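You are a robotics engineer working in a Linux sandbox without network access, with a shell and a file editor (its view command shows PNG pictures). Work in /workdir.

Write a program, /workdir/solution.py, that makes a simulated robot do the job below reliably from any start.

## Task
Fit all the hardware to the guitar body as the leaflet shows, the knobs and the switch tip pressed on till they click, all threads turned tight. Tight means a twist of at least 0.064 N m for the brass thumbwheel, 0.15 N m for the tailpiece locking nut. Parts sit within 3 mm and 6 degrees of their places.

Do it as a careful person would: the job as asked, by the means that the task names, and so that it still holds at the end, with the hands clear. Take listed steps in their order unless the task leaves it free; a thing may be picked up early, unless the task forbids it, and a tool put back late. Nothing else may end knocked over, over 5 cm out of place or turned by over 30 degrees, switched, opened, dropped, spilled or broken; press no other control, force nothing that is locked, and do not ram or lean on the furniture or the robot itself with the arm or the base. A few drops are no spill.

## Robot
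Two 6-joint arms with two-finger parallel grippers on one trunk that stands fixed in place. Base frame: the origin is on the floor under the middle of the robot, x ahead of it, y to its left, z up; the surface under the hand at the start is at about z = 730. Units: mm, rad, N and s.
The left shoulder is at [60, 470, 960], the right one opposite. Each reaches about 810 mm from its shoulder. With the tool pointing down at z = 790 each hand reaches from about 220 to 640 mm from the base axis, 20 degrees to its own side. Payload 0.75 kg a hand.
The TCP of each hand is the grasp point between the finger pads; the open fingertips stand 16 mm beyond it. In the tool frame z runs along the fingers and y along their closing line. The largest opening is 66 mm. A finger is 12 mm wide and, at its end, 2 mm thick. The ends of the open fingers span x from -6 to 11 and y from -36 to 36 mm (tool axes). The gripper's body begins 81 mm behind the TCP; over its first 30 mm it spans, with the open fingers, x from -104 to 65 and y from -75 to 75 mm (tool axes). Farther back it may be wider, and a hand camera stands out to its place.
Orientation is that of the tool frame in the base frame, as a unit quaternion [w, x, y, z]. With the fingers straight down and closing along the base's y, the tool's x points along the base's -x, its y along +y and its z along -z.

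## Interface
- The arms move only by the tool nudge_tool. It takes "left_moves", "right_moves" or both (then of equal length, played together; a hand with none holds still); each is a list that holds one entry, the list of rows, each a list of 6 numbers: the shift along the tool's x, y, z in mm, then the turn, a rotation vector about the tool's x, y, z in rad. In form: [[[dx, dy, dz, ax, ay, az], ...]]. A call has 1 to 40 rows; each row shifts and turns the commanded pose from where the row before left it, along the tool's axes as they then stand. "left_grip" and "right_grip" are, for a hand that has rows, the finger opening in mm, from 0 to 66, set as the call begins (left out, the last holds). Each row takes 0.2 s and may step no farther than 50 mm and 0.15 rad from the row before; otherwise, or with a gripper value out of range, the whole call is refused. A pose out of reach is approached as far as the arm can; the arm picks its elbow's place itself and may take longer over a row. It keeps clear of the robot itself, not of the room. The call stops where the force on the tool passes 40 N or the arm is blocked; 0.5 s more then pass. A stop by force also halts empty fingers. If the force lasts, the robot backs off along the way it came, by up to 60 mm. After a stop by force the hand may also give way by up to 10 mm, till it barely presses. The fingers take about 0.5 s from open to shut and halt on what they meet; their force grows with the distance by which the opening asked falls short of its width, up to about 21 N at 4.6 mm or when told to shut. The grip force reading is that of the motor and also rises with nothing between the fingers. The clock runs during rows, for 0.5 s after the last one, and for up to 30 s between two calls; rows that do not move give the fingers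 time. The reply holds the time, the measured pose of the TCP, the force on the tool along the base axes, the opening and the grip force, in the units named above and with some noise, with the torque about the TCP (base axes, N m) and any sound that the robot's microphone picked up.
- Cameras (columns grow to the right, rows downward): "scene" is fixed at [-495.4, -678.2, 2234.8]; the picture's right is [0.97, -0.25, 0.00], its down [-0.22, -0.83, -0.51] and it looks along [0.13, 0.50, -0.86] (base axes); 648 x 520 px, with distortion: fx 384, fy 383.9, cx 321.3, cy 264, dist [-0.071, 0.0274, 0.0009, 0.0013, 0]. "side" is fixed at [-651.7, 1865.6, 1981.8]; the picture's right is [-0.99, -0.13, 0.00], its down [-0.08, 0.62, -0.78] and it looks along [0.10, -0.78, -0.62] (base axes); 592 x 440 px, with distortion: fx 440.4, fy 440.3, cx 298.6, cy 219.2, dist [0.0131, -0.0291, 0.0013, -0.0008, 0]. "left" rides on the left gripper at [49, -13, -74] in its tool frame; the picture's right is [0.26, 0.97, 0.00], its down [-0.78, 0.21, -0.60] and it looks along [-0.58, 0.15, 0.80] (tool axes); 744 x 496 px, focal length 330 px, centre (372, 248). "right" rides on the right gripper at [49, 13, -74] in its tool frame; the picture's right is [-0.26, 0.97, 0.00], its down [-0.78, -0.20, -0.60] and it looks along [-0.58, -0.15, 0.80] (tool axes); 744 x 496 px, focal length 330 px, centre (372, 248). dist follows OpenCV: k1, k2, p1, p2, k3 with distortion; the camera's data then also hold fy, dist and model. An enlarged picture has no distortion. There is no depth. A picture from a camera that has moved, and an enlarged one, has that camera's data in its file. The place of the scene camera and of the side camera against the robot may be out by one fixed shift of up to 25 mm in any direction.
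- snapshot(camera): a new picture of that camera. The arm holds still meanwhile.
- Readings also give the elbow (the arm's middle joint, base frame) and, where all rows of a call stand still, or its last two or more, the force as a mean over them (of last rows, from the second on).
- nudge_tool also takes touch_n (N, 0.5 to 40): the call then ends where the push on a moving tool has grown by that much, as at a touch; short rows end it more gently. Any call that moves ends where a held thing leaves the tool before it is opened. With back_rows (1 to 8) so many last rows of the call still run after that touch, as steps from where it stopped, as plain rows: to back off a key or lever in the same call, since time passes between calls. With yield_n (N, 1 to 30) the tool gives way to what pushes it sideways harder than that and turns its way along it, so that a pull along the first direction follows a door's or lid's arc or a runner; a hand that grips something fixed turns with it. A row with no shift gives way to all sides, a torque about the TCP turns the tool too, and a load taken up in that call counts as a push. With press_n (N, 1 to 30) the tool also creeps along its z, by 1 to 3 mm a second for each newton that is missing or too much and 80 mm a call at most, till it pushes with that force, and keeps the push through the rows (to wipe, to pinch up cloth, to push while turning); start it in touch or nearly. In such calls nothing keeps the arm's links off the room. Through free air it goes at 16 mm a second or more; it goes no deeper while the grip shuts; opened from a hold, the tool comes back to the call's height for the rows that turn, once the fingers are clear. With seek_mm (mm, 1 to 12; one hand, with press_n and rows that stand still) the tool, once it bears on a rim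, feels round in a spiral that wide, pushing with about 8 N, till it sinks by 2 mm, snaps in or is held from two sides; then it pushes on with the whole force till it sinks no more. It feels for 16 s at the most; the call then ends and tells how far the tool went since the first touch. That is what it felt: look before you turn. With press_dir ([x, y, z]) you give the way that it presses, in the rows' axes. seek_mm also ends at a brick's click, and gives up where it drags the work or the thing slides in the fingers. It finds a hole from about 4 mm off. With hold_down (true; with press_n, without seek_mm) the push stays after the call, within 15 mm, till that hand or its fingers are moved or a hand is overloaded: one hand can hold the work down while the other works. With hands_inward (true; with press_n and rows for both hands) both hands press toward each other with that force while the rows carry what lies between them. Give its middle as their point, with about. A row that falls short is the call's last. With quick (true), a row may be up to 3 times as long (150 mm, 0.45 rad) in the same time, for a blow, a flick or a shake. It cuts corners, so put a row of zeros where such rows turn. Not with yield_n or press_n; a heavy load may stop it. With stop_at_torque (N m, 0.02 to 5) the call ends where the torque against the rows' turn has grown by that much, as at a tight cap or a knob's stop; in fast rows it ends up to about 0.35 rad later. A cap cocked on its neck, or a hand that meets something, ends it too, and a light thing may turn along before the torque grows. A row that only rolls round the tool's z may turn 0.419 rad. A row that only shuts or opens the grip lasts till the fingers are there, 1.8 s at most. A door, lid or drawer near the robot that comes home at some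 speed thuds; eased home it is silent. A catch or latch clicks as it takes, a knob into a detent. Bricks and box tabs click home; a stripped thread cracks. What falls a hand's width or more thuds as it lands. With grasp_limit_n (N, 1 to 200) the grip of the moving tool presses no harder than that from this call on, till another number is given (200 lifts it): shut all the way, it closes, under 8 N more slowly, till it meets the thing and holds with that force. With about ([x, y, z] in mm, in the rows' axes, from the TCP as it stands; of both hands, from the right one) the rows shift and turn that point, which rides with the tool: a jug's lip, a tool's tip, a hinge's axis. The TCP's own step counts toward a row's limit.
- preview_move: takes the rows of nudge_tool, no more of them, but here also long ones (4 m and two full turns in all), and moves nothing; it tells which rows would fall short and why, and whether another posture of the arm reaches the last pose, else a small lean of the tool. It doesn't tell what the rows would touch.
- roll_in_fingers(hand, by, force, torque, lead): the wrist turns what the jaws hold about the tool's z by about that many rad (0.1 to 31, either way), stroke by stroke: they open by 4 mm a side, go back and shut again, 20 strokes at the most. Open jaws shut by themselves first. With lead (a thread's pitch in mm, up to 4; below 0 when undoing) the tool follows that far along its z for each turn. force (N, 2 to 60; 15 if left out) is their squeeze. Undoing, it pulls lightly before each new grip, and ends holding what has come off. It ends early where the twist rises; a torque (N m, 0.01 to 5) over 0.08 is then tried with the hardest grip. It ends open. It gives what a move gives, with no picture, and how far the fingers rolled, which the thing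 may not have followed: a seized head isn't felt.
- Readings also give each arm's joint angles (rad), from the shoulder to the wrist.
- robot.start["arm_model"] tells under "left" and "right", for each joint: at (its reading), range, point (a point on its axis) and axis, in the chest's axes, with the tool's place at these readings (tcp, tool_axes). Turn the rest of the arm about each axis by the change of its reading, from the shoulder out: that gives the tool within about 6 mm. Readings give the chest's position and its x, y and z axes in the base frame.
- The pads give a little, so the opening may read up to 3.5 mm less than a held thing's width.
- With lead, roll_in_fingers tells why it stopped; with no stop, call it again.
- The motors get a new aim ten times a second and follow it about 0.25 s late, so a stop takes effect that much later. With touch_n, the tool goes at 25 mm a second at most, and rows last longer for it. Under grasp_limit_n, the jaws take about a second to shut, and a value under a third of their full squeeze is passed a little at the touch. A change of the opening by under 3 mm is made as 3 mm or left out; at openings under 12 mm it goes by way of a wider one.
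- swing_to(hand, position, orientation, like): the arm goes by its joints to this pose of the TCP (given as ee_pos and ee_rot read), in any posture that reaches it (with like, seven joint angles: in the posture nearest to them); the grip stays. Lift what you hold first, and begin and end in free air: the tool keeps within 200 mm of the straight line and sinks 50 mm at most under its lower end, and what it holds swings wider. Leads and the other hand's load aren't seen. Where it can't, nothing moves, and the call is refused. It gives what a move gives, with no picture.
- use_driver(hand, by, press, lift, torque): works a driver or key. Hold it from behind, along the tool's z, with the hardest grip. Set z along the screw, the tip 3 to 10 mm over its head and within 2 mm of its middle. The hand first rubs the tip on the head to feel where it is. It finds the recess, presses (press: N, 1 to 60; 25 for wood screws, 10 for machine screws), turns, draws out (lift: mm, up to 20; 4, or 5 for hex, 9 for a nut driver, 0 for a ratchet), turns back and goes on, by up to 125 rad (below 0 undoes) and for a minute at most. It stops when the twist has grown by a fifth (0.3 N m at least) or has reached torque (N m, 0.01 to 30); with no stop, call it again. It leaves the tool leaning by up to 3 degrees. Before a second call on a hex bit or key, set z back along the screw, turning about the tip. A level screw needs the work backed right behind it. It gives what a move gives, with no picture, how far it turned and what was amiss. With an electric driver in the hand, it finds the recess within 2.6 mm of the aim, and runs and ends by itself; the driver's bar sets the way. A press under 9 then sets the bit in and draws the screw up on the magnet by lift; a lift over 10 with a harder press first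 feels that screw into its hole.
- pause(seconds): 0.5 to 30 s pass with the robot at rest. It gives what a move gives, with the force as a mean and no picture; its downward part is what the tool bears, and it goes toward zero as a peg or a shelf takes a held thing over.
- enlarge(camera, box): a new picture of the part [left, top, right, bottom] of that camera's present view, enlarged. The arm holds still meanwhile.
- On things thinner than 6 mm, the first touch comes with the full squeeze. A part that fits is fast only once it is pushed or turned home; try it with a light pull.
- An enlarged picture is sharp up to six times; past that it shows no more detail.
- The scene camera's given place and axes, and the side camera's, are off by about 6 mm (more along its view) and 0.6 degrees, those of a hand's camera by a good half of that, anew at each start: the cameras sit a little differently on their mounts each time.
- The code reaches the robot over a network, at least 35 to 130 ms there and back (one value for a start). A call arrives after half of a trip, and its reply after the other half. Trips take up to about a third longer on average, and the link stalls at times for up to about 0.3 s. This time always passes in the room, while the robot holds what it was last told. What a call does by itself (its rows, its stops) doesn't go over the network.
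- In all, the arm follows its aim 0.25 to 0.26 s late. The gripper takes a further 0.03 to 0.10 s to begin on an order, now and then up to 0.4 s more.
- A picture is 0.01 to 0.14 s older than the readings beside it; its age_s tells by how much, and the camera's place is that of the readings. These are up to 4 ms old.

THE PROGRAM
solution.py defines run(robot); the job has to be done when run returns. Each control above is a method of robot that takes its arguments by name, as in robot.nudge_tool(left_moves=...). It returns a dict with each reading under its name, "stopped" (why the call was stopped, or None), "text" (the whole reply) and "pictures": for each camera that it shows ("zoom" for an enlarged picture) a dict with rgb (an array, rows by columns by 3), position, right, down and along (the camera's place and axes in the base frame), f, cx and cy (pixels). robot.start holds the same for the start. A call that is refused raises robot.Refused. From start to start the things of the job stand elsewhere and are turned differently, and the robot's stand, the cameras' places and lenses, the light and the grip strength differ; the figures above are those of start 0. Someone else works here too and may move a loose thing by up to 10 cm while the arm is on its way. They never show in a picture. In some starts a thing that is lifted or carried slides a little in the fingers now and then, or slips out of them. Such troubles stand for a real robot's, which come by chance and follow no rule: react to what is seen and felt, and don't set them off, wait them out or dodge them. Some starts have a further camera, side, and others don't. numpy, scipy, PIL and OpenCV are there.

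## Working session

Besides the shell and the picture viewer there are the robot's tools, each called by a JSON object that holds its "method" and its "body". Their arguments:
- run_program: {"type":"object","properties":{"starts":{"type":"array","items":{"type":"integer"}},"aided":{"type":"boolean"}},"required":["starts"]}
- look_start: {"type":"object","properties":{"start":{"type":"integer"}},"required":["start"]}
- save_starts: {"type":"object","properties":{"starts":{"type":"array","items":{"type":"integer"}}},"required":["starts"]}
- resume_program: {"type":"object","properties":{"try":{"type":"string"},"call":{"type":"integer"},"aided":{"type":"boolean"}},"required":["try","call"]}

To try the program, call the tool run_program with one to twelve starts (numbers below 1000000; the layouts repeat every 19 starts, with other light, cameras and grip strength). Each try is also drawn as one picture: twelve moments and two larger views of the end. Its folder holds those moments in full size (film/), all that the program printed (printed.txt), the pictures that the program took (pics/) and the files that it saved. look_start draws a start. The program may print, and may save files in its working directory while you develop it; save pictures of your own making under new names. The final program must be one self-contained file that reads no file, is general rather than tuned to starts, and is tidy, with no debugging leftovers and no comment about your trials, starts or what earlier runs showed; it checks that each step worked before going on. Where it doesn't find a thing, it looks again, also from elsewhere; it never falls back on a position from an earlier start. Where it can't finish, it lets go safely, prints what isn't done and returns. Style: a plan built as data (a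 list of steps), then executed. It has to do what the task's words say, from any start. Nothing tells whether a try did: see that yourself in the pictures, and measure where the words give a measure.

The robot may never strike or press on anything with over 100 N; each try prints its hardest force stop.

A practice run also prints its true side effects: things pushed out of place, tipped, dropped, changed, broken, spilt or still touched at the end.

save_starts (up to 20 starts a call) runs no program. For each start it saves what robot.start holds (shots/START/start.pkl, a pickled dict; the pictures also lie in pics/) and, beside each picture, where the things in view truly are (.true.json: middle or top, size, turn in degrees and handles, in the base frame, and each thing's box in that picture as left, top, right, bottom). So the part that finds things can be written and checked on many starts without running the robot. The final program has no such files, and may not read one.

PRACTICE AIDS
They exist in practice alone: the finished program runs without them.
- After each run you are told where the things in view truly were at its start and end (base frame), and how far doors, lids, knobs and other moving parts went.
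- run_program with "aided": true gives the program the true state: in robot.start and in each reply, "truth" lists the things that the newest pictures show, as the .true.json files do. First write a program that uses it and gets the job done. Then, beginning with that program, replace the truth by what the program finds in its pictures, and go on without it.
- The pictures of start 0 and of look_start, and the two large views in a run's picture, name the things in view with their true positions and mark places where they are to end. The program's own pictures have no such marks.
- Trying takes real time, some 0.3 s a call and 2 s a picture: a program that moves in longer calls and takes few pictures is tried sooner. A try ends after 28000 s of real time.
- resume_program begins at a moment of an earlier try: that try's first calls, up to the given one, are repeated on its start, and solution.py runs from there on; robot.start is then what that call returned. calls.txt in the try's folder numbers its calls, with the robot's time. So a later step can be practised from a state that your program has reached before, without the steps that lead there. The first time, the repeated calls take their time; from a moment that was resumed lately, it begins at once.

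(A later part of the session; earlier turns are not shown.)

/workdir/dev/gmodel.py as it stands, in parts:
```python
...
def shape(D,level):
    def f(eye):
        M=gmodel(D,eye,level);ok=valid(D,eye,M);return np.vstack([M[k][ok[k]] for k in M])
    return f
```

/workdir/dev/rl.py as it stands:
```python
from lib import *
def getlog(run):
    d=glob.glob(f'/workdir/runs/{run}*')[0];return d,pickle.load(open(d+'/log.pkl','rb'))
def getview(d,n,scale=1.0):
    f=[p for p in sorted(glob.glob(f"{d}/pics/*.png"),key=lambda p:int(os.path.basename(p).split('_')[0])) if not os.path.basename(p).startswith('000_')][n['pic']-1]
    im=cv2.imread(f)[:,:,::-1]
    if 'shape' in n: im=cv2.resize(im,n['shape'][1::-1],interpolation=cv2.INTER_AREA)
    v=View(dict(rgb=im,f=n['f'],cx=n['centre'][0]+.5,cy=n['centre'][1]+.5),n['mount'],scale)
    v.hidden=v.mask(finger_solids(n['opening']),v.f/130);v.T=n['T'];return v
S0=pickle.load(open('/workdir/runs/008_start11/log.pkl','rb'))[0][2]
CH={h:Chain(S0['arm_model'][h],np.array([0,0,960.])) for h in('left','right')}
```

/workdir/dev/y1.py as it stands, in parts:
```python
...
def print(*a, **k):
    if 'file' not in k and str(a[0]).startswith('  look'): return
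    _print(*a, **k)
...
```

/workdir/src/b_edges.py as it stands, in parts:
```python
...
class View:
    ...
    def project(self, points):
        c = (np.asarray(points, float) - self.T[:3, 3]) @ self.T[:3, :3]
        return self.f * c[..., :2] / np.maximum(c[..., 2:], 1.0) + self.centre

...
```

```bash
cd /workdir; ls runs/025_start117 | head -80; wc runs/025_start117/detail.txt; sed -n 1,140p runs/025_start117/detail.txt | cut -c1-220
```

```text
013id.jpg
015id.jpg
017id.jpg
019id.jpg
030seen.jpg
031hold.jpg
033hold.jpg
034hold.jpg
044meas.jpg
046seen.jpg
047hold.jpg
049hold.jpg
050hold.jpg
060meas.jpg
062seen.jpg
064seen.jpg
068id.jpg
070id.jpg
072id.jpg
074id.jpg
076id.jpg
078id.jpg
080id.jpg
082id.jpg
084id.jpg
086id.jpg
088id.jpg
090id.jpg
092id.jpg
094id.jpg
096id.jpg
098id.jpg
100id.jpg
102id.jpg
104id.jpg
106id.jpg
132id.jpg
134id.jpg
136id.jpg
138id.jpg
152id.jpg
154id.jpg
156id.jpg
158id.jpg
160id.jpg
162id.jpg
164id.jpg
166id.jpg
187id.jpg
189id.jpg
191id.jpg
193id.jpg
204id.jpg
206id.jpg
208id.jpg
210id.jpg
212id.jpg
214id.jpg
216id.jpg
218id.jpg
220id.jpg
222id.jpg
224id.jpg
226id.jpg
228id.jpg
230id.jpg
232id.jpg
234id.jpg
252id.jpg
254id.jpg
256id.jpg
258id.jpg
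270id.jpg
272id.jpg
274id.jpg
276id.jpg
278id.jpg
280id.jpg
282id.jpg
284id.jpg
  695 11345 58845 runs/025_start117/detail.txt
[2 4s] STEP thumbwheel at (-37, 48)
[4 6s]   look l p 1 sup 0.81 n 858 [-106.3, -5.9, 7.4] sd [0.44, 0.44, 0.49] 
[6 10s]   look l p 2 sup 0.87 n 963 [-0.4, 8.5, 0.7] sd [0.23, 0.13, 0.19] 
[8 15s]   look l p 3 sup 0.91 n 690 [-1.5, -4.0, 0.8] sd [0.14, 0.15, 0.12] 
[10 18s]   look l p 4 sup 0.84 n 634 [-0.4, 1.5, -0.3] sd [0.11, 0.09, 0.09] 
[12 24s]   look l p 5 sup 0.97 n 683 [-1.2, 1.3, -0.5] sd [0.13, 0.11, 0.09] 
[14 27s]   look l p 6 sup 0.97 n 210 [2.6, -1.4, 0.5] sd [0.32, 0.31, 0.16] 
[16 33s]   look l p 7 sup 0.82 n 212 [2.6, -1.8, -0.5] sd [0.36, 0.3, 0.25] 
[18 38s]   look l p 8 sup 0.88 n 198 [1.1, 1.0, 0.9] sd [0.33, 0.27, 0.14] 
[20 42s]   look l p 9 sup 0.94 n 331 [1.3, -1.0, -0.5] sd [0.2, 0.28, 0.24] 
[22 46s]   look l p 10 sup 0.95 n 69 [-0.9, -0.8, 0.3] sd [0.88, 0.53, 0.68] 
[24 52s]   look l p 11 sup 0.98 n 315 [-1.2, 2.6, -0.6] sd [0.22, 0.2, 0.39] 
[26 77s]   look l p 12 sup 0.94 n 316 [1.9, -2.1, 0.7] sd [0.16, 0.15, 0.19] 
[29 85s]   look l p 14 sup 0.94 n 383 [-0.3, 2.7, -0.9] sd [0.12, 0.1, 0.19] 
[30 85s]   identify [-167.8, -17.6, 8.9] -> white knob [-164.7, -21.1, 12.5] [1.0, -0.0, -0.02] 0.13 [None, None]
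[32 91s]   look l p 16 sup 0.76 n 589 [-1.2, -1.7, -0.9] sd [0.17, 0.31, 0.27] 
[35 100s]   look l p 18 sup 0.95 n 201 [1.1, -0.0, 1.5] sd [0.14, 0.19, 0.15] 
[36 100s]   identify [-164.7, -21.1, 12.5] -> white knob [-170.4, -16.3, 11.0] [0.89, 0.27, 0.38] 0.04 [None, 0.02]
[36 100s]  SEARCH [('g nut', [-19.0, 328.0, 6.0], 1.0), ('knob', [-129.0, 255.0, 8.0], 0.89), ('knob', [-77.0, 234.0, 8.0], 0.86), ('piece', [129.0, 290.0, 13.0], 0.85), ('knob', [-180.0, 193.0, 3.0], 0.82), ('ridge', [8
[40 113s]   look r p 20 sup 0.88 n 895 [-91.7, -1.3, -4.0] sd [0.36, 0.46, 0.34] 
[42 118s]   look r p 21 sup 0.88 n 864 [-3.0, 7.9, -1.7] sd [0.19, 0.13, 0.18] 
[44 122s]   look r p 22 sup 0.92 n 699 [0.8, -4.7, -0.0] sd [0.14, 0.14, 0.13] 
[46 125s]   look r p 23 sup 0.85 n 618 [0.5, 2.8, -0.0] sd [0.08, 0.09, 0.11] 
[48 132s]   look r p 24 sup 0.96 n 439 [-0.9, 1.3, 0.1] sd [0.14, 0.13, 0.11] 
[50 135s]   look r p 25 sup 0.95 n 190 [-5.1, -3.6, -2.2] sd [0.36, 0.35, 0.26] 
[52 143s]   look r p 26 sup 0.98 n 163 [-3.1, -0.5, 0.3] sd [0.3, 0.33, 0.25] 
[54 147s]   look r p 27 sup 0.85 n 68 [-0.5, -1.0, -1.0] sd [0.94, 0.48, 0.46] 
[56 151s]   look r p 28 sup 0.95 n 57 [1.2, 0.5, 0.9] sd [0.7, 0.76, 0.74] 
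[56 151s]  SEARCH [('round', [100.0, -334.0, 13.0], 0.95), ('ickup', [-9.0, -334.0, 10.0], 0.91), ('ickup', [-9.0, -258.0, 10.0], 0.88), ('shim', [-130.0, -261.0, 4.0], 0.87), ('shim', [-121.0, -351.0, 4.0], 0.84), ('rou
[57 166s]  PICK thumbwheel [32.9, 288.1, 9.8] left tilt -15 cost 2.3
[60 173s]   look l p 29 sup 0.88 n 30 [-0.3, -0.5, -0.7] sd [0.92, 0.57, 0.57] 
[61 173s]   seen thumbwheel [31.7, 288.4, 10.0] [0.03, -0.04, 1.0] merit 0.88 p 30
[64 178s]   reach [0.9, -0.5, 0.7] n 1
[67 181s]   hold [-0.4, 3.1, -1.0] [0.5, 2.0, 0.1] sup 0.73 w 18.6 p 31
[67 181s]  INSERT tilt -13
[71 187s]   look l p 32 sup 0.94 n 236 [1.0, 0.3, 0.7] sd [0.1, 0.07, 0.09] 
[72 187s]   hold [-0.3, -0.2, -0.7] [-0.0, -12.8, -0.0] sup 0.54 w 18.6 p 33
[73 188s]    bring [-37.0, 48.0, 65.5] miss [-1.5, -0.5, -0.5] z 65.0 F [11.0, -11.0, -4.0] 
[74 190s]    bring [-37.0, 48.0, 59.3] miss [0.7, -0.2, 0.6] z 59.9 F [2.0, -1.0, 3.0] 
[75 191s]    bring [-37.0, 48.0, 58.5] miss [0.3, -0.8, 1.2] z 59.7 F [-2.0, 2.0, 3.0] 
[76 191s]   hold [0.2, -0.0, -0.6] [0.0, -0.4, 0.0] sup 0.61 w 18.6 p 34
[77 193s]    bring [-37.0, 48.0, 56.3] miss [0.7, -0.6, 1.9] z 58.3 F [2.0, -2.0, 4.0] 
[78 195s]    bring [-37.0, 48.0, 52.3] miss [1.1, -0.8, 4.8] z 57.1 F [-5.0, 6.0, 7.0] 
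[79 196s]    press 3 [-36.4, 47.4, 56.4] F [0.0, -1.0, 6.0] 
[82 201s]  STROKE left tilt 20 deg 125
[85 208s]   look l p 35 sup 0.83 n 227 [-2.9, -1.3, -1.0] sd [0.09, 0.09, 0.08] 
[89 215s]   reach [-0.8, 2.1, -1.2] n 4
[91 228s]    stroke  k 24 turns 0.33 z 56.2 pad [-5.1, -2.6, 56.3] M [0.09, -0.11, 0.15] F [-20.0, 14.0, 2.0] w 18.4 []
[95 237s]   reach [-0.1, -0.2, -0.3] n 2
[97 249s]    stroke  k 24 turns 0.67 z 55.9 pad [-5.5, -3.5, 57.1] M [0.11, 0.22, 0.04] F [-8.0, 6.0, 4.0] w 18.4 []
[100 257s]   reach [1.0, -0.3, -0.1] n 1
[102 268s]    stroke  k 24 turns 1.00 z 55.6 pad [-5.8, -4.4, 57.2] M [0.04, -0.03, 0.19] F [-17.0, 12.0, 4.0] w 18.4 []
[106 277s]   reach [-1.1, 0.3, -0.1] n 2
[108 284s]    stroke  k 24 turns 1.33 z 55.4 pad [-5.7, -3.0, 57.1] M [0.1, -0.08, 0.25] F [-14.0, 10.0, 5.0] w 18.4 []
[111 291s]   look l p 36 sup 0.79 n 173 [0.7, -1.4, 0.3] sd [0.08, 0.09, 0.08] 
[112 292s]   reach [-0.2, -0.8, -0.0] n 1
[114 302s]    stroke  k 24 turns 1.67 z 55.1 pad [-5.5, -4.2, 57.3] M [-0.03, -0.12, 0.17] F [-20.0, 14.0, 3.0] w 18.4 []
[117 310s]   reach [-0.2, 0.3, 0.5] n 1
[119 320s]    stroke  k 24 turns 2.00 z 54.9 pad [-5.7, -4.2, 56.0] M [-0.02, -0.15, 0.17] F [-18.0, 14.0, 3.0] w 18.4 []
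[123 329s]   reach [0.3, 0.3, 0.5] n 2
[125 341s]    stroke  k 24 turns 2.33 z 54.6 pad [-6.0, -4.4, 57.7] M [-0.06, -0.1, 0.25] F [-18.0, 13.0, 3.0] w 18.4 []
[129 351s]   reach [-1.7, -0.8, -0.3] n 2
[131 362s]    stroke  k 24 turns 2.67 z 54.3 pad [-6.1, -2.1, 55.0] M [0.03, -0.16, 0.18] F [-20.0, 14.0, 3.0] w 18.4 []
[134 369s]   look l p 37 sup 0.80 n 174 [0.8, -1.1, -0.3] sd [0.08, 0.09, 0.08] 
[138 374s]   reach [-0.6, 0.1, 1.0] n 4
[140 381s]    stroke  k 24 turns 3.00 z 54.1 pad [-5.7, -3.3, 57.0] M [0.01, -0.09, 0.19] F [-20.0, 15.0, 4.0] w 18.4 []
[146 393s]   reach [-1.1, 1.4, -2.7] n 4
[148 404s]    stroke  k 24 turns 3.33 z 53.8 pad [-6.1, -2.2, 53.6] M [0.0, -0.2, 0.18] F [-20.0, 16.0, 2.0] w 18.4 []
[152 414s]   reach [-0.9, 1.7, 0.8] n 2
[154 425s]    stroke  k 24 turns 3.67 z 53.6 pad [-6.3, -2.6, 56.5] M [-0.07, -0.05, 0.21] F [-19.0, 16.0, 4.0] w 18.4 []
[160 436s]   reach [0.1, -0.0, 1.2] n 4
[162 448s]    stroke  k 24 turns 4.00 z 53.3 pad [-6.7, -3.5, 55.7] M [0.08, -0.15, 0.18] F [-20.0, 14.0, 5.0] w 18.4 []
[165 455s]   look l p 38 sup 0.79 n 165 [1.0, -1.9, 0.1] sd [0.09, 0.1, 0.08] 
[167 458s]   reach [-0.7, 1.0, -0.2] n 2
[169 468s]    stroke  k 24 turns 4.33 z 53.0 pad [-5.9, -3.8, 54.7] M [-0.02, -0.14, 0.18] F [-21.0, 14.0, 4.0] w 18.4 []
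[175 480s]   reach [-1.9, 1.3, -1.9] n 4
[177 490s]    stroke  k 24 turns 4.67 z 52.8 pad [-6.1, -2.1, 52.4] M [0.04, -0.07, 0.2] F [-18.0, 12.0, 2.0] w 18.4 []
[180 499s]   reach [-0.9, 0.8, 0.1] n 1
[182 509s]    stroke  k 24 turns 5.00 z 52.5 pad [-6.5, -3.2, 54.4] M [0.06, -0.03, 0.17] F [-21.0, 14.0, 4.0] w 18.4 []
[188 521s]   reach [1.0, -1.1, 7.0] n 4
[191 529s] RECOVER the left arm was stopped: stopped in row 18 (left hand): the held thing left the tool; the commanded pose is now the measured one
[193 532s] STEP thumbwheel at (-37, 48)
[193 532s]  STROKE left tilt 20 deg 135
[196 539s]   look l p 39 sup 0.76 n 175 [1.4, -1.4, 0.0] sd [0.09, 0.09, 0.08] 
[200 546s]   reach [1.6, -1.2, 5.7] n 4
[203 556s] RECOVER the left arm was stopped: stopped in row 19 (left hand): the held thing left the tool; the commanded pose is now the measured one
[205 559s] STEP thumbwheel at (-37, 48)
[205 559s]  STROKE left tilt 20 deg 135
[208 566s]   look l p 40 sup 0.79 n 179 [-0.3, -0.3, 0.2] sd [0.09, 0.09, 0.07] 
[212 573s]   reach [1.4, -1.4, 5.8] n 4
[215 582s] RECOVER the left arm was stopped: stopped in row 18 (left hand): the held thing left the tool; the commanded pose is now the measured one
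[217 584s] STEP thumbwheel at (-37, 48)
[217 584s]  STROKE left tilt 20 deg 135
[220 591s]   look l p 41 sup 0.78 n 176 [0.1, 0.3, -0.2] sd [0.09, 0.09, 0.08] 
[224 598s]   reach [2.3, -2.2, 5.8] n 4
[227 608s] RECOVER the left arm was stopped: stopped in row 18 (left hand): the held thing left the tool; the commanded pose is now the measured one
[229 611s] STEP thumbwheel at (-37, 48)
[229 611s]  STROKE left tilt 20 deg 135
[232 617s]   look l p 42 sup 0.76 n 172 [-0.0, -0.0, 0.3] sd [0.09, 0.09, 0.08] 
[236 624s]   reach [1.9, -1.5, 5.6] n 4
[239 628s]    stroke STOP k 3 turns 0.04 z 43.5 pad [2.8, -2.8, 51.2] M [0.15, -0.1, 0.12] F [-10.0, 12.0, 1.0] w 18.8 []
[243 633s]   look l p 43 sup 0.81 n 280 [0.0, 0.0, 0.0] sd [0.08, 0.09, 0.07] 
[244 633s]   measure [-0.2, 0.0, 1.2] [0.2, -1.5, 0.2] sup 0.66 True p 44
[244 633s] STEP thumbwheel at (37, 48)
[244 633s]  PICK thumbwheel [32.6, 340.1, 10.1] left tilt -22 cost 2.7
[248 645s]   look l p 45 sup 0.85 n 43 [-2.0, 5.7, 0.2] sd [0.73, 0.22, 0.38] 
[249 645s]   seen thumbwheel [33.1, 340.3, 10.9] [-0.0, -0.05, 1.0] merit 0.84 p 46
[255 652s]   reach [1.3, -2.5, 1.7] n 4
[258 655s]   hold [1.1, 3.0, 0.2] [0.4, 0.6, 0.2] sup 0.91 w 19.0 p 47
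[258 655s]  INSERT tilt -24
[262 661s]   look l p 48 sup 0.98 n 128 [3.3, -4.1, 0.1] sd [0.16, 0.16, 0.21] 
[263 661s]   hold [-0.2, 0.0, 0.1] [0.1, 0.3, 0.0] sup 0.86 w 18.8 p 49
[264 663s]    bring [37.0, 48.0, 65.5] miss [0.5, 1.6, -2.9] z 62.6 F [13.0, -11.0, -4.0] 
[265 664s]    bring [37.0, 48.0, 59.3] miss [-0.1, 0.7, -5.2] z 54.1 F [-10.0, 7.0, 2.0] 
[266 666s]    bring [37.0, 48.0, 58.5] miss [-0.5, 0.4, -4.4] z 54.1 F [20.0, -16.0, -6.0] 
[267 666s]   hold [0.1, -0.0, -0.2] [0.1, -0.1, 0.0] sup 0.85 w 18.8 p 50
[268 667s]    bring [37.0, 48.0, 50.4] miss [0.1, 0.5, -0.9] z 49.5 F [7.0, -6.0, 9.0] 
[269 669s]    bring [37.0, 48.0, 46.4] miss [0.3, 0.3, 3.2] z 49.5 F [-18.0, 15.0, 10.0] 
[270 670s]    press 3 [37.1, 48.5, 49.7] F [-9.0, 7.0, 10.0] 
[273 674s]  STROKE left tilt 35 deg 80
[277 686s]   look l p 51 sup 0.84 n 156 [-2.2, -0.9, -1.2] sd [0.17, 0.11, 0.11] 
[280 690s]   reach [0.7, 0.8, 0.1] n 3
[282 695s]    stroke  k 15 turns 0.21 z 49.6 pad [-4.4, -5.2, 52.3] M [0.01, -0.05, 0.18] F [-23.0, 13.0, 6.0] w 18.6 []
[287 704s]   reach [-0.5, -0.7, 0.1] n 3
[289 711s]    stroke  k 15 turns 0.42 z 49.4 pad [-4.4, -5.6, 51.8] M [0.25, 0.33, 0.05] F [-5.0, 2.0, 8.0] w 18.4 []
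[295 720s]   reach [-1.3, 0.0, -1.7] n 4
[297 727s]    stroke  k 15 turns 0.63 z 49.2 pad [-4.5, -4.7, 50.5] M [0.07, -0.11, 0.23] F [-25.0, 15.0, 7.0] w 18.6 []
[301 735s]   reach [0.0, -0.6, 0.7] n 2
[303 742s]    stroke  k 15 turns 0.83 z 49.1 pad [-4.5, -5.9, 52.1] M [0.07, -0.02, 0.19] F [-25.0, 16.0, 7.0] w 18.6 []
[309 752s]   reach [0.1, -0.9, 1.3] n 4
[311 760s]    stroke  k 15 turns 1.04 z 48.9 pad [-4.2, -6.4, 52.5] M [-0.05, -0.04, 0.2] F [-26.0, 16.0, 8.0] w 18.4 []
[314 766s]   reach [-0.2, -0.2, -0.7] n 1
[316 774s]    stroke  k 15 turns 1.25 z 48.8 pad [-4.4, -5.5, 50.1] M [-0.07, -0.05, 0.23] F [-24.0, 14.0, 7.0] w 18.6 []
[319 780s]   reach [-0.1, -0.8, -0.5] n 1
[321 787s]    stroke  k 15 turns 1.46 z 48.6 pad [-4.3, -6.7, 50.5] M [-0.07, 0.0, 0.22] F [-23.0, 13.0, 7.0] w 18.4 []
[324 793s]   look l p 52 sup 0.86 n 118 [0.0, 0.1, 0.2] sd [0.16, 0.08, 0.08] 
[325 794s]   reach [0.3, -1.3, -0.6] n 1
[327 802s]    stroke  k 15 turns 1.67 z 48.4 pad [-4.1, -5.7, 50.4] M [0.05, -0.01, 0.13] F [-22.0, 12.0, 6.0] w 18.6 []
[330 808s]   reach [-0.5, -0.9, -0.3] n 1
[332 817s]    stroke  k 15 turns 1.88 z 48.3 pad [-4.4, -6.5, 50.4] M [0.0, -0.05, 0.13] F [-21.0, 10.0, 6.0] w 18.4 []
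```

```bash
cd /workdir/dev; export PYTHONPATH=$PYTHONPATH:.; cat > /tmp/a.py <<'E'
from rl import *
np.set_printoptions(precision=3, suppress=True, linewidth=200)
d,L=getlog('025_start117')
for e in L:
    if e[0]=='follow' and e[1]['call'] in (91,93,95,97,99,100,102,282,284,287,289):
        n=e[1]; print(n['call'],len(n['path']),'q0',n['q0'],'pathend',n['path'][-1],'\n   q-path',(n['q']-n['path'][-1])*1e3,'aim-q',(n['aim']-n['q'])*1e3,'miss',n['miss'][:3],'slack',n['sag'].ravel()*1e3)
    if e[0]=='call' and e[1] in (91,97,191,282): print(e[4]['text'][:900])
E
python3 /tmp/a.py
```

```text
t: 227.7
left_ee_pos: [512.2, 45.9, 803.0]
left_ee_rot: [0.094, 0.76, 0.632, -0.123]
left_contact_force: [-19.5, 14.5, 2.2]
left_wrist_torque: [0.09, -0.11, 0.15]
left_gripper_width: 18.4
left_gripper_force: 21.8
left_joint angles: [0.665, 1.11, 0.0, 0.618, 0.291, 1.29, -1.155]
left_elbow: [292.2, 287.9, 1039.8]
right_ee_pos: [297.8, -400.3, 1000.7]
right_ee_rot: [0.002, -0.003, 1.0, 0.0]
right_contact_force: [-0.5, 0.4, -0.8]
right_wrist_torque: [0.01, -0.01, -0.04]
right_gripper_width: 66.0
right_gripper_force: 0.2
right_joint angles: [0.286, -0.347, 0.0, 2.126, -0.002, 1.36, 0.279]
right_elbow: [16.1, -482.9, 1262.1]
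left joints allow a turn about the tool's z of: [1.745, -4.189]
chest position: [-0.1, 0.1, 960.0]
chest axes: [[1.0, 0.0, 0.0001], [0.0, 1.0, 0.0], [-0.0001, 0.0, 1.0]]
91 24 q0 [-0.856  1.133  0.572  0.369  1.331 -1.26 ] pathend [-0.659  1.122  0.59  -0.29   1.297  1.156] 
   q-path [ -5.162 -12.222  27.116  -0.67   -7.019  -1.191] aim-q [ 11.871   1.992 -48.621  -4.286   9.97    6.775] miss [4.559 0.545 1.001] slack [ 0.417  0.204 -4.238  0.483 -2.399 -3.88   1.409 -0.283 -3.45   0.747  1.986  1.284]
93 25 q0 [-0.664  1.11   0.623 -0.29   1.285  1.155] pathend [-0.849  1.131  0.566  0.362  1.344 -1.258] 
   q-path [ 1.179 -5.085  7.358 -2.196 -2.095 -1.943] aim-q [ -6.061  -5.126 -28.806   9.389   5.114  -6.237] miss [ 0.142 -0.616 -0.694] slack [ 0.417  0.204 -4.238  0.483 -2.399 -3.88   1.409 -0.283 -3.45   0.747  1.986  1.284]
95 1 q0 [-0.848  1.13   0.568  0.36   1.34  -1.26 ] pathend [-0.848  1.132  0.568  0.361  1.34  -1.259] 
   q-path [ 0.062 -2.318  5.671 -0.612 -5.022 -3.094] aim-q [  0.851  -7.284 -18.443   7.78    8.041   0.855] miss [0.074 0.14  0.317] slack [ 0.417  0.204 -4.406  0.173 -2.14  -3.88   1.409  0.325 -3.45   0.747  1.986  1.75 ]
t: 249.1
left_ee_pos: [511.7, 44.9, 803.7]
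left_ee_rot: [0.092, 0.761, 0.63, -0.126]
left_contact_force: [-7.5, 5.6, 3.8]
left_wrist_torque: [0.11, 0.22, 0.04]
left_gripper_width: 18.4
left_gripper_force: 22.5
left_joint angles: [0.665, 1.119, 0.0, 0.597, 0.295, 1.306, -1.157]
left_elbow: [292.9, 288.1, 1037.1]
right_ee_pos: [297.8, -400.2, 1000.9]
right_ee_rot: [0.001, -0.004, 1.0, 0.0]
right_contact_force: [1.0, -0.3, -0.2]
right_wrist_torque: [0.0, 0.01, -0.01]
right_gripper_width: 66.0
right_gripper_force: 0.0
right_joint angles: [0.286, -0.349, 0.0, 2.126, -0.002, 1.361, 0.279]
right_elbow: [15.0, -483.0, 1262.0]
left joints allow a turn about the tool's z of: [1.745, -4.189]
chest position: [-0.1, 0.2, 960.0]
chest axes: [[1.0, 0.0, 0.0002], [0.0, 1.0, -0.0001], [-0.0002, 0.0001, 1.0]]
97 24 q0 [-0.85   1.131  0.574  0.361  1.328 -1.262] pathend [-0.659  1.123  0.591 -0.29   1.296  1.156] 
   q-path [-4.776 -3.282  6.459 -5.383  9.708  0.583] aim-q [ 11.485  -5.877 -28.131   0.117  -5.752   5.466] miss [ 4.934  1.367 -0.045] slack [ 0.417  0.204 -4.406  0.173 -2.14  -3.88   1.409  0.788 -3.45   0.869  2.99   1.75 ]
99 25 q0 [-0.663  1.12   0.595 -0.295  1.307  1.157] pathend [-0.849  1.132  0.566  0.362  1.344 -1.259] 
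   q-path [-0.704 -0.248 -1.745  0.799  3.114 -3.141] aim-q [ -4.179  -8.891 -19.87    6.515   0.91   -5.039] miss [ 0.26   0.067 -0.7  ] slack [ 0.417  0.204 -4.406  0.173 -2.14  -3.88   1.409  0.788 -3.45   0.869  2.99   1.75 ]
100 2 q0 [-0.85   1.131  0.564  0.363  1.347 -1.262] pathend [-0.85   1.135  0.564  0.365  1.343 -1.26 ] 
   q-path [ -0.355  -4.208  10.149   4.997 -11.855  -2.081] aim-q [  1.268  -4.934 -22.92    2.345   8.152   8.131] miss [-0.848  0.225  0.107] slack [ 0.417  0.204 -4.406  0.173 -2.14  -3.88   1.409  0.788 -3.45   0.869  2.99   1.75 ]
102 24 q0 [-0.851  1.133  0.571  0.37   1.329 -1.262] pathend [-0.659  1.123  0.591 -0.29   1.296  1.156] 
   q-path [-7.277 -1.604  1.352 -1.577 11.367 -6.516] aim-q [ 13.986  -6.713 -23.023  -3.689  -7.41   12.982] miss [ 5.174  2.335 -0.399] slack [ 0.417  0.204 -4.406  0.173 -0.14  -3.88   1.409  1.63  -3.45  -0.13   2.99   2.166]
t: 529.4
left_ee_pos: [514.1, 43.2, 807.9]
left_ee_rot: [0.146, 0.555, 0.815, -0.087]
left_contact_force: [-13.1, 10.6, 1.5]
left_wrist_torque: [-0.04, -0.12, 0.12]
left_gripper_width: 0.0
left_gripper_force: 17.6
left_joint angles: [0.71, 0.935, 0.0, 0.955, 0.171, 0.946, -0.565]
left_elbow: [270.0, 289.9, 1090.0]
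right_ee_pos: [297.8, -400.1, 1001.1]
right_ee_rot: [0.002, -0.004, 1.0, 0.0]
right_contact_force: [0.8, -0.2, 0.0]
right_wrist_torque: [-0.01, 0.03, -0.01]
right_gripper_width: 66.0
right_gripper_force: 0.1
right_joint angles: [0.288, -0.349, 0.0, 2.126, -0.002, 1.361, 0.278]
right_elbow: [15.0, -483.0, 1262.0]
chest position: [-0.0, 0.1, 960.0]
chest axes: [[1.0, 0.0, 0.0], [0.0, 1.0, 0.0], [0.0, 0.0, 1.0]]
t: 695.4
left_ee_pos: [582.8, 49.4, 798.0]
left_ee_rot: [0.222, 0.594, 0.752, -0.18]
left_contact_force: [-23.1, 12.6, 6.5]
left_wrist_torque: [0.01, -0.05, 0.18]
left_gripper_width: 18.6
left_gripper_force: 21.9
left_joint angles: [0.562, 1.134, 0.0, 0.665, 0.487, 0.97, -0.977]
left_elbow: [310.9, 312.0, 1033.3]
right_ee_pos: [297.8, -400.1, 1001.1]
right_ee_rot: [0.002, -0.004, 1.0, 0.0]
right_contact_force: [0.4, 0.7, 0.2]
right_wrist_torque: [0.0, 0.04, -0.01]
right_gripper_width: 66.0
right_gripper_force: 0.1
right_joint angles: [0.288, -0.349, 0.0, 2.126, -0.002, 1.361, 0.278]
right_elbow: [15.0, -483.0, 1262.0]
left joints allow a turn about the tool's z of: [1.92, -4.014]
chest position: [-0.2, 0.2, 960.0]
chest axes: [[1.0, 0.0, 0.0003], [0.0, 1.0, -0.0001], [-0.0003, 0.0001, 1.0]]
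282 15 q0 [-0.801  1.125  0.685  0.567  0.96  -1.023] pathend [-0.558  1.135  0.663 -0.479  0.957  0.976] 
   q-path [-4.384 -2.16   2.477 -7.883 12.72   1.021] aim-q [ 14.571  -2.079 -24.682  -2.578 -11.416   7.111] miss [ 4.779  2.591 -0.385] slack [ 0.04  -1.294 -4.401 -3.657 -5.129 -7.694  4.886  6.066  0.187  1.171  0.714  3.833]
284 16 q0 [-0.557  1.137  0.665 -0.49   0.972  0.981] pathend [-0.794  1.119  0.69   0.554  0.961 -1.017] 
   q-path [-0.929 -0.511  6.72   1.164 -3.134 -8.25 ] aim-q [ -4.331  -3.668 -28.88    7.552   4.503  -3.744] miss [ 1.025 -0.124  1.866] slack [ 0.04  -1.294 -4.401 -3.657 -5.129 -7.694  4.886  6.066  0.187  1.171  0.714  3.833]
287 2 q0 [-0.794  1.127  0.682  0.546  0.962 -1.019] pathend [-0.794  1.122  0.69   0.557  0.959 -1.019] 
   q-path [ 0.437 -0.517 -0.826 -7.126 -0.2    3.53 ] aim-q [  2.026 -40.789   1.791  15.711  -7.807  -5.545] miss [ 0.402  0.591 -0.134] slack [ 0.04  -2.372 -2.401 -1.657 -5.603 -7.863  4.886  4.456  1.694  1.019 -0.702  3.069]
289 15 q0 [-0.798  1.123  0.687  0.552  0.956 -1.016] pathend [-0.558  1.136  0.663 -0.48   0.957  0.976] 
   q-path [ -4.843   5.529 -13.339  -3.537  24.32   -2.536] aim-q [ 15.03  -11.378  -6.866  -4.924 -24.433   9.904] miss [ 4.762  2.985 -0.098] slack [ 0.04  -2.268 -2.401 -1.657 -5.563 -7.863  4.886  4.456  1.859  2.445 -0.702  3.069]
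```

```bash
cd /workdir; grep -n "PICK\|RECOVER\|STEP\|measure\|seen" runs/025_start117/detail.txt | sed -n 14,50p | cut -c1-200; awk 'NR>=165 && NR<=215' runs/025_start117/detail.txt | cut -c1-170
```

```text
105:[244 633s]  PICK thumbwheel [32.6, 340.1, 10.1] left tilt -22 cost 2.7
107:[249 645s]   seen thumbwheel [33.1, 340.3, 10.9] [-0.0, -0.05, 1.0] merit 0.84 p 46
183:[474 1146s] RECOVER the left arm was stopped: stopped in row 16 (left hand): the held thing left the tool; the commanded pose is now the measured one
184:[476 1149s] STEP thumbwheel at (37, 48)
230:[645 1554s]   measure [0.0, -0.0, 0.5] [-0.4, -0.6, 0.1] sup 0.63 True p 60
231:[645 1554s] STEP bridge at (0, 48)
232:[645 1554s]  PICK bridge [83.2, 290.0, 11.2] left tilt -20 cost 2.7
234:[650 1562s]   seen bridge [83.5, 287.0, 11.6] [-0.04, -0.01, 1.0] merit 0.75 p 62
235:[652 1565s] RECOVER the left arm was stopped: stopped in row 3 (left hand): the force on the tool passed its limit at 40 N (the readings are from after the stop); the commanded pose is now the mea
236:[654 1568s] STEP bridge at (0, 48)
237:[654 1568s]  PICK bridge [83.5, 287.0, 11.6] left tilt -25 cost 2.9
239:[659 1572s]   seen bridge [80.3, 280.7, 12.9] [-0.03, -0.02, 1.0] merit 0.07 p 64
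240:[659 1572s] RECOVER the bridge isn't at [ 84. 287.  12.]
241:[661 1575s] STEP bridge at (0, 48)
343:[882 2215s] RECOVER no bridge is to be found
344:[883 2244s] STEP bridge at (0, 48)
457:[1119 2918s] RECOVER no bridge is to be found
458:[1120 2919s] STEP bridge at (0, 48)
579:[1372 3635s] RECOVER no bridge is to be found
580:[1373 3659s] STEP bridge at (0, 48)
695:[1616 4373s] RECOVER no bridge is to be found
[407 997s]    stroke  k 15 turns 4.38 z 46.3 pad [-3.9, -6.8, 50.4] M [-0.08, 0.09, 0.19] F [-20.0, 9.0, 8.0] w 18.4 []
[410 1001s]   look l p 54 sup 0.85 n 117 [-0.5, -0.3, -0.2] sd [0.15, 0.07, 0.08] 
[414 1007s]   reach [3.3, 2.9, 1.6] n 4
[416 1015s]    stroke  k 15 turns 4.58 z 46.2 pad [-4.5, -7.0, 50.1] M [0.08, -0.02, 0.22] F [-23.0, 12.0, 10.0] w 18.4 []
[422 1026s]   reach [-2.1, -4.2, 1.6] n 4
[424 1033s]    stroke  k 15 turns 4.79 z 46.0 pad [-4.4, -7.0, 50.1] M [-0.03, -0.03, 0.17] F [-20.0, 10.0, 8.0] w 18.4 []
[430 1044s]   reach [2.5, 0.9, 2.0] n 4
[432 1051s]    stroke  k 15 turns 5.00 z 45.8 pad [-4.1, -8.3, 50.3] M [0.04, -0.09, 0.15] F [-18.0, 7.0, 6.0] w 17.6 []
[438 1062s]   reach [0.3, -1.4, 1.9] n 4
[440 1068s]    stroke  k 15 turns 5.21 z 45.7 pad [-4.3, -7.3, 50.3] M [0.06, 0.06, 0.2] F [-21.0, 11.0, 10.0] w 18.4 []
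[446 1079s]   reach [4.1, 4.1, 2.2] n 4
[448 1087s]    stroke  k 15 turns 5.42 z 45.5 pad [-4.2, -7.3, 50.2] M [0.03, -0.22, 0.26] F [-21.0, 11.0, 10.0] w 18.4 []
[454 1098s]   reach [3.5, 3.6, 2.3] n 4
[456 1105s]    stroke  k 15 turns 5.63 z 45.3 pad [-3.6, -13.1, 54.8] M [0.07, -0.03, 0.16] F [-14.0, 3.0, 8.0] w 0.8 []
[462 1116s]   reach [-1.0, -3.4, 2.4] n 4
[464 1125s]    stroke  k 15 turns 5.83 z 45.2 pad [-4.5, -7.2, 50.3] M [0.06, -0.16, 0.22] F [-20.0, 8.0, 11.0] w 18.4 []
[467 1130s]   look l p 55 sup 0.87 n 122 [0.6, -0.5, 0.1] sd [0.16, 0.07, 0.08] 
[471 1137s]   reach [4.1, 2.7, 3.0] n 4
[474 1146s] RECOVER the left arm was stopped: stopped in row 16 (left hand): the held thing left the tool; the commanded pose is now the measured one
[476 1149s] STEP thumbwheel at (37, 48)
[476 1149s]  STROKE left tilt 35 deg 80
[479 1155s]   look l p 56 sup 0.85 n 140 [0.3, -0.0, 0.0] sd [0.13, 0.09, 0.08] 
[483 1164s]   reach [6.2, 4.9, 4.7] n 4
[485 1171s]    stroke  k 15 turns 0.21 z 43.5 pad [-3.1, -13.0, 55.2] M [-0.04, 0.02, 0.11] F [-14.0, 4.0, 10.0] w 0.8 []
[491 1185s]   reach [-3.3, -7.4, 4.5] n 4
[493 1193s]    stroke  k 15 turns 0.42 z 43.5 pad [-3.1, -12.5, 54.3] M [0.13, -0.02, 0.16] F [-13.0, 1.0, 10.0] w 0.8 []
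[499 1206s]   reach [-1.9, -5.8, 4.4] n 4
[501 1215s]    stroke  k 15 turns 0.63 z 43.5 pad [-3.2, -12.5, 54.3] M [0.11, -0.04, 0.15] F [-12.0, 0.0, 11.0] w 0.8 []
[507 1227s]   reach [1.3, -2.4, 4.3] n 4
[509 1233s]    stroke  k 15 turns 0.83 z 43.5 pad [-3.1, -12.1, 53.9] M [0.13, -0.03, 0.14] F [-12.0, 0.0, 12.0] w 0.8 []
[515 1244s]   reach [1.0, -1.8, 4.4] n 4
[517 1251s]    stroke  k 15 turns 1.04 z 43.5 pad [-2.9, -11.1, 53.9] M [0.13, 0.01, 0.17] F [-14.0, 1.0, 12.0] w 0.8 []
[523 1264s]   reach [1.6, -1.8, 4.5] n 4
[525 1270s]    stroke  k 15 turns 1.25 z 43.5 pad [-3.5, -11.0, 52.8] M [0.17, 0.02, 0.16] F [-16.0, 3.0, 14.0] w 0.6 []
[531 1281s]   reach [1.5, -0.3, 4.6] n 4
[533 1289s]    stroke  k 15 turns 1.46 z 43.5 pad [-3.5, -10.7, 52.8] M [0.14, -0.03, 0.22] F [-14.0, 1.0, 15.0] w 0.6 []
[536 1294s]   look l p 57 sup 0.84 n 125 [0.9, -4.2, -0.2] sd [0.19, 0.07, 0.09] 
[540 1303s]   reach [7.6, 7.3, 4.4] n 4
[542 1311s]    stroke  k 15 turns 1.67 z 43.5 pad [-4.1, -13.0, 52.8] M [0.0, 0.11, 0.21] F [-14.0, 2.0, 13.0] w 0.8 []
[548 1322s]   reach [1.7, -0.2, 4.1] n 4
[550 1327s]    stroke  k 15 turns 1.88 z 43.5 pad [-4.3, -12.4, 52.6] M [0.15, 0.0, 0.18] F [-15.0, 1.0, 14.0] w 0.8 []
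[556 1340s]   reach [1.6, -1.0, 3.7] n 4
[558 1345s]    stroke  k 15 turns 2.08 z 43.5 pad [-3.8, -13.3, 51.4] M [0.14, -0.05, 0.21] F [-15.0, -0.0, 13.0] w 0.2 []
[564 1358s]   reach [2.4, -0.6, 4.4] n 4
[566 1363s]    stroke  k 15 turns 2.29 z 43.5 pad [-3.8, -13.4, 51.2] M [0.17, -0.04, 0.21] F [-11.0, -2.0, 14.0] w 0.2 []
[572 1376s]   reach [0.6, -4.0, 4.1] n 4
[574 1382s]    stroke  k 15 turns 2.50 z 43.5 pad [-4.0, -13.0, 51.1] M [0.2, -0.03, 0.19] F [-14.0, -1.0, 13.0] w 0.2 []
[580 1396s]   reach [3.6, 1.4, 4.2] n 4
[582 1402s]    stroke  k 15 turns 2.71 z 43.5 pad [-3.9, -12.8, 51.3] M [0.19, 0.0, 0.22] F [-13.0, -1.0, 14.0] w 0.2 []
[588 1413s]   reach [2.7, 1.4, 4.3] n 4
[590 1421s]    stroke  k 15 turns 2.92 z 43.5 pad [-3.9, -12.7, 51.0] M [0.22, -0.01, 0.16] F [-13.0, -1.0, 14.0] w 0.0 []
```

```bash
cd /workdir/runs/025_start117; cat ../../dev/mont.py; ls pics | sort -n | sed -n 30,70p | tr '\n' ' '; cat > /workdir/dev/m.py <<'E'
import sys,cv2,numpy as np
# m.py out cols width files...
out,cols,w=sys.argv[1],int(sys.argv[2]),int(sys.argv[3]);ims=[]
for f in sys.argv[4:]:
    crop=None
    if ':' in f: f,c=f.split(':');crop=list(map(int,c.split(',')))
    im=cv2.imread(f)
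    if im is None: continue
    if crop: im=im[crop[1]:crop[3],crop[0]:crop[2]]
    im=cv2.resize(im,(w,int(w*2/3)),interpolation=cv2.INTER_AREA if im.shape[1]>w else cv2.INTER_CUBIC)
    cv2.putText(im,f.split('/')[-1][:14],(4,14),0,.5,(0,255,255),1);ims.append(im)
while len(ims)%cols: ims.append(ims[0]*0)
cv2.imwrite(out,np.vstack([np.hstack(ims[i:i+cols]) for i in range(0,len(ims),cols)]))
E
python3 /workdir/dev/m.py /tmp/m.jpg 3 500 030seen.jpg 031hold.jpg 033hold.jpg 034hold.jpg 044meas.jpg 062seen.jpg
```

```text
import sys,cv2,numpy as np,glob
def mont(files,out,cols=3,w=620,label=True):
    ims=[]
    for f in files:
        im=cv2.imread(f) if isinstance(f,str) else f
        im=cv2.resize(im,(w,int(w*2/3)),interpolation=cv2.INTER_AREA)
        if label and isinstance(f,str): cv2.putText(im,f.split('/')[-1][:-4],(4,16),0,0.55,(0,255,0),2)
        ims.append(im)
    while len(ims)%cols: ims.append(ims[0]*0)
    cv2.imwrite(out,np.vstack([np.hstack(ims[i:i+cols]) for i in range(0,len(ims),cols)]))
if __name__=='__main__':
    run=glob.glob(f'/workdir/runs/{int(sys.argv[1]):03d}_*')[0]
    cols=int(sys.argv[2]);w=int(sys.argv[3])
    mont([glob.glob(f'{run}/pics/{int(i):03d}_*.png')[0] for i in sys.argv[4:]],'/workdir/pics/m.png',cols,w)
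031_left.png 034_left.json 034_left.png 035_zoom.json 035_zoom.png 038_left.json 038_left.png 039_zoom.json 039_zoom.png 042_left.json 042_left.png 043_zoom.json 043_zoom.png 046_left.json 046_left.png 047_zoom.json 047_zoom.png 052_right.json 052_right.png 055_right.json 055_right.png 057_right.json 057_right.png 060_right.json 060_right.png 062_right.json 062_right.png 065_right.json 065_right.png 068_right.json 068_right.png 070_right.json 070_right.png 072_right.json 072_right.png 078_left.json 078_left.png 079_zoom.json 079_zoom.png 086_zoom.json 086_zoom.png 
```

View /tmp/m.jpg

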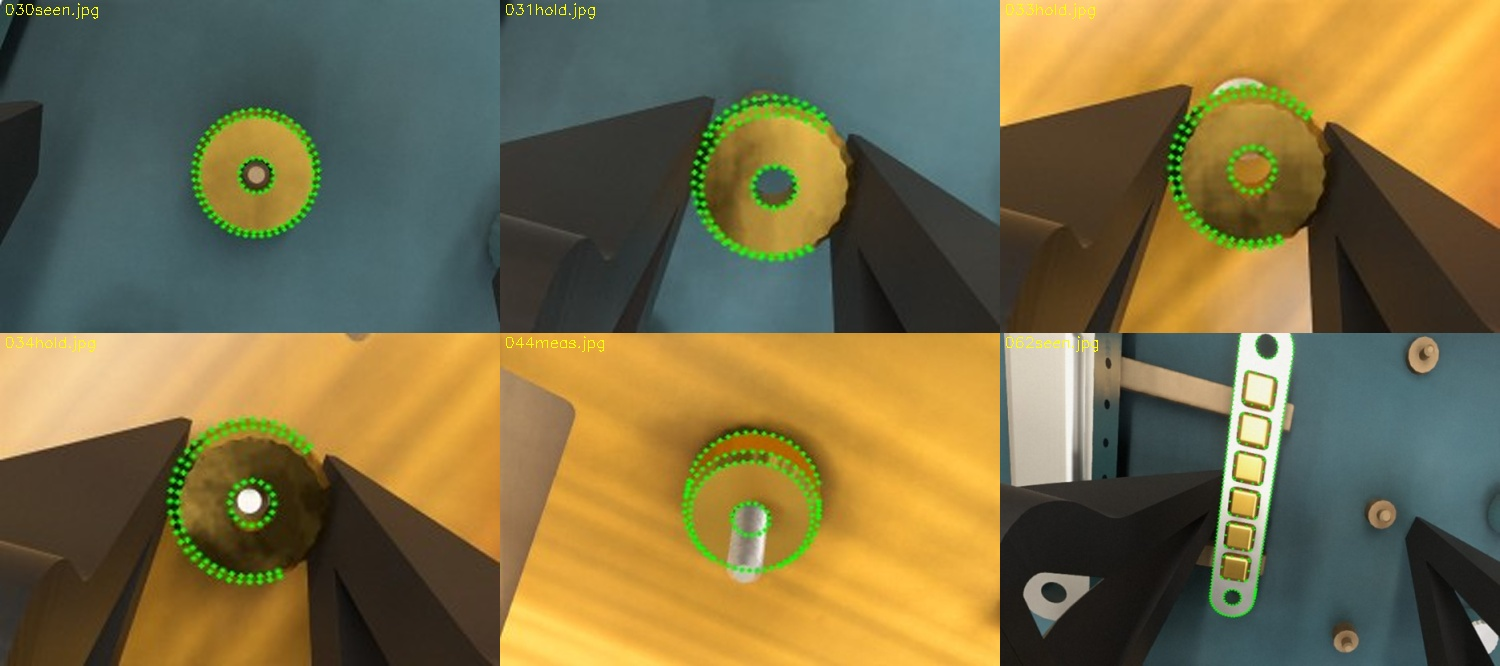

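```bash
cd /workdir/dev; export PYTHONPATH=$PYTHONPATH:.; sed -n 228,240p ../runs/025_start117/detail.txt | cut -c1-160; cat > /tmp/a.py <<'E'
from rl import *
np.set_printoptions(precision=3, suppress=True, linewidth=200)
d,L=getlog('025_start117')
for e in L:
    if e[0]=='call' and 646<=e[1]<=653: r=e[4]; print(e[1],e[2],len(e[3].get('left_moves',[[]])[0]),e[3].get('left_grip'),r.get('left_ee_pos'),r.get('left_contact_force'),r.get('left_gripper_width'),r.get('left_joint angles'),r.get('stopped'))
vs=[e[1] for e in L if e[0]=='view' and e[1]['pic'] in (35,36,37,38,39,41,52,53,54)]
ims=[]
for n in vs:
    v=getview(d,n); c=v.project([[-37 if n['pic']<50 else 37,48,52]])[0].astype(int)
    im=v.rgb[max(c[1]-50,0):c[1]+50,c[0]-75:c[0]+75,::-1]; ims.append(cv2.resize(im,(480,320),interpolation=cv2.INTER_CUBIC))
cv2.imwrite('/tmp/m.jpg',np.vstack([np.hstack(ims[i:i+3]) for i in (0,3,6)]))
E
python3 /tmp/a.py
```

```text
[640 1548s]    stroke STOP k 4 turns 4.01 z 43.5 pad [7.6, -4.5, 53.0] M [0.09, 0.18, -0.04] F [3.0, -6.0, 8.0] w 0.2 []
[644 1554s]   look l p 59 sup 0.84 n 156 [3.7, -3.9, -0.4] sd [0.12, 0.1, 0.08] 
[645 1554s]   measure [0.0, -0.0, 0.5] [-0.4, -0.6, 0.1] sup 0.63 True p 60
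[645 1554s] STEP bridge at (0, 48)
[645 1554s]  PICK bridge [83.2, 290.0, 11.2] left tilt -20 cost 2.7
[649 1562s]   look l p 61 sup 0.74 n 26 [-3.7, 13.5, 1.9] sd [1.0, 0.57, 0.63] 
[650 1562s]   seen bridge [83.5, 287.0, 11.6] [-0.04, -0.01, 1.0] merit 0.75 p 62
[652 1565s] RECOVER the left arm was stopped: stopped in row 3 (left hand): the force on the tool passed its limit at 40 N (the readings are from after the stop
[654 1568s] STEP bridge at (0, 48)
[654 1568s]  PICK bridge [83.5, 287.0, 11.6] left tilt -25 cost 2.9
[658 1572s]   look l p 63 sup 0.96 n 27 [-3.8, 1.6, -1.2] sd [1.17, 0.74, 1.52] 
[659 1572s]   seen bridge [80.3, 280.7, 12.9] [-0.03, -0.02, 1.0] merit 0.07 p 64
[659 1572s] RECOVER the bridge isn't at [ 84. 287.  12.]
646 nudge_tool 3 None [598.4, 83.5, 827.9] [4.4, -2.9, -4.7] 66.0 [0.686, 0.922, 0.0, 0.991, -0.333, 0.695, 0.52] None
647 nudge_tool 23 66.0 [625.5, 350.6, 809.0] [-1.8, 0.5, 1.6] 66.0 [0.099, 0.956, 0.0, 0.904, 0.335, 1.258, 1.658] None
648 nudge_tool 8 None [604.0, 300.0, 754.1] [-2.9, 1.1, 3.2] 66.0 [0.19, 1.031, 0.0, 0.951, 0.354, 1.164, 1.611] None
649 snapshot 0 None None None None None None
650 enlarge 0 None None None None None None
651 nudge_tool 7 30.15 [600.8, 298.4, 754.4] [11.3, -2.5, -1.4] 42.0 [0.195, 1.037, 0.0, 0.939, 0.349, 1.192, 1.613] stopped in row 3 (left hand): the force on the tool passed its limit at 40 N (the readings are from after the stop); the commanded pose is now the measured one
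652 swing_to 0 None [600.7, 298.4, 754.3] [-4.3, -1.5, 8.4] 41.8 [0.194, 1.037, 0.0, 0.939, 0.356, 1.192, 1.613] None
653 nudge_tool 1 51.8 [599.1, 298.6, 754.5] [-1.3, -0.7, 12.6] 50.4 [0.192, 1.037, 0.0, 0.939, 0.356, 1.201, 1.618] None
```

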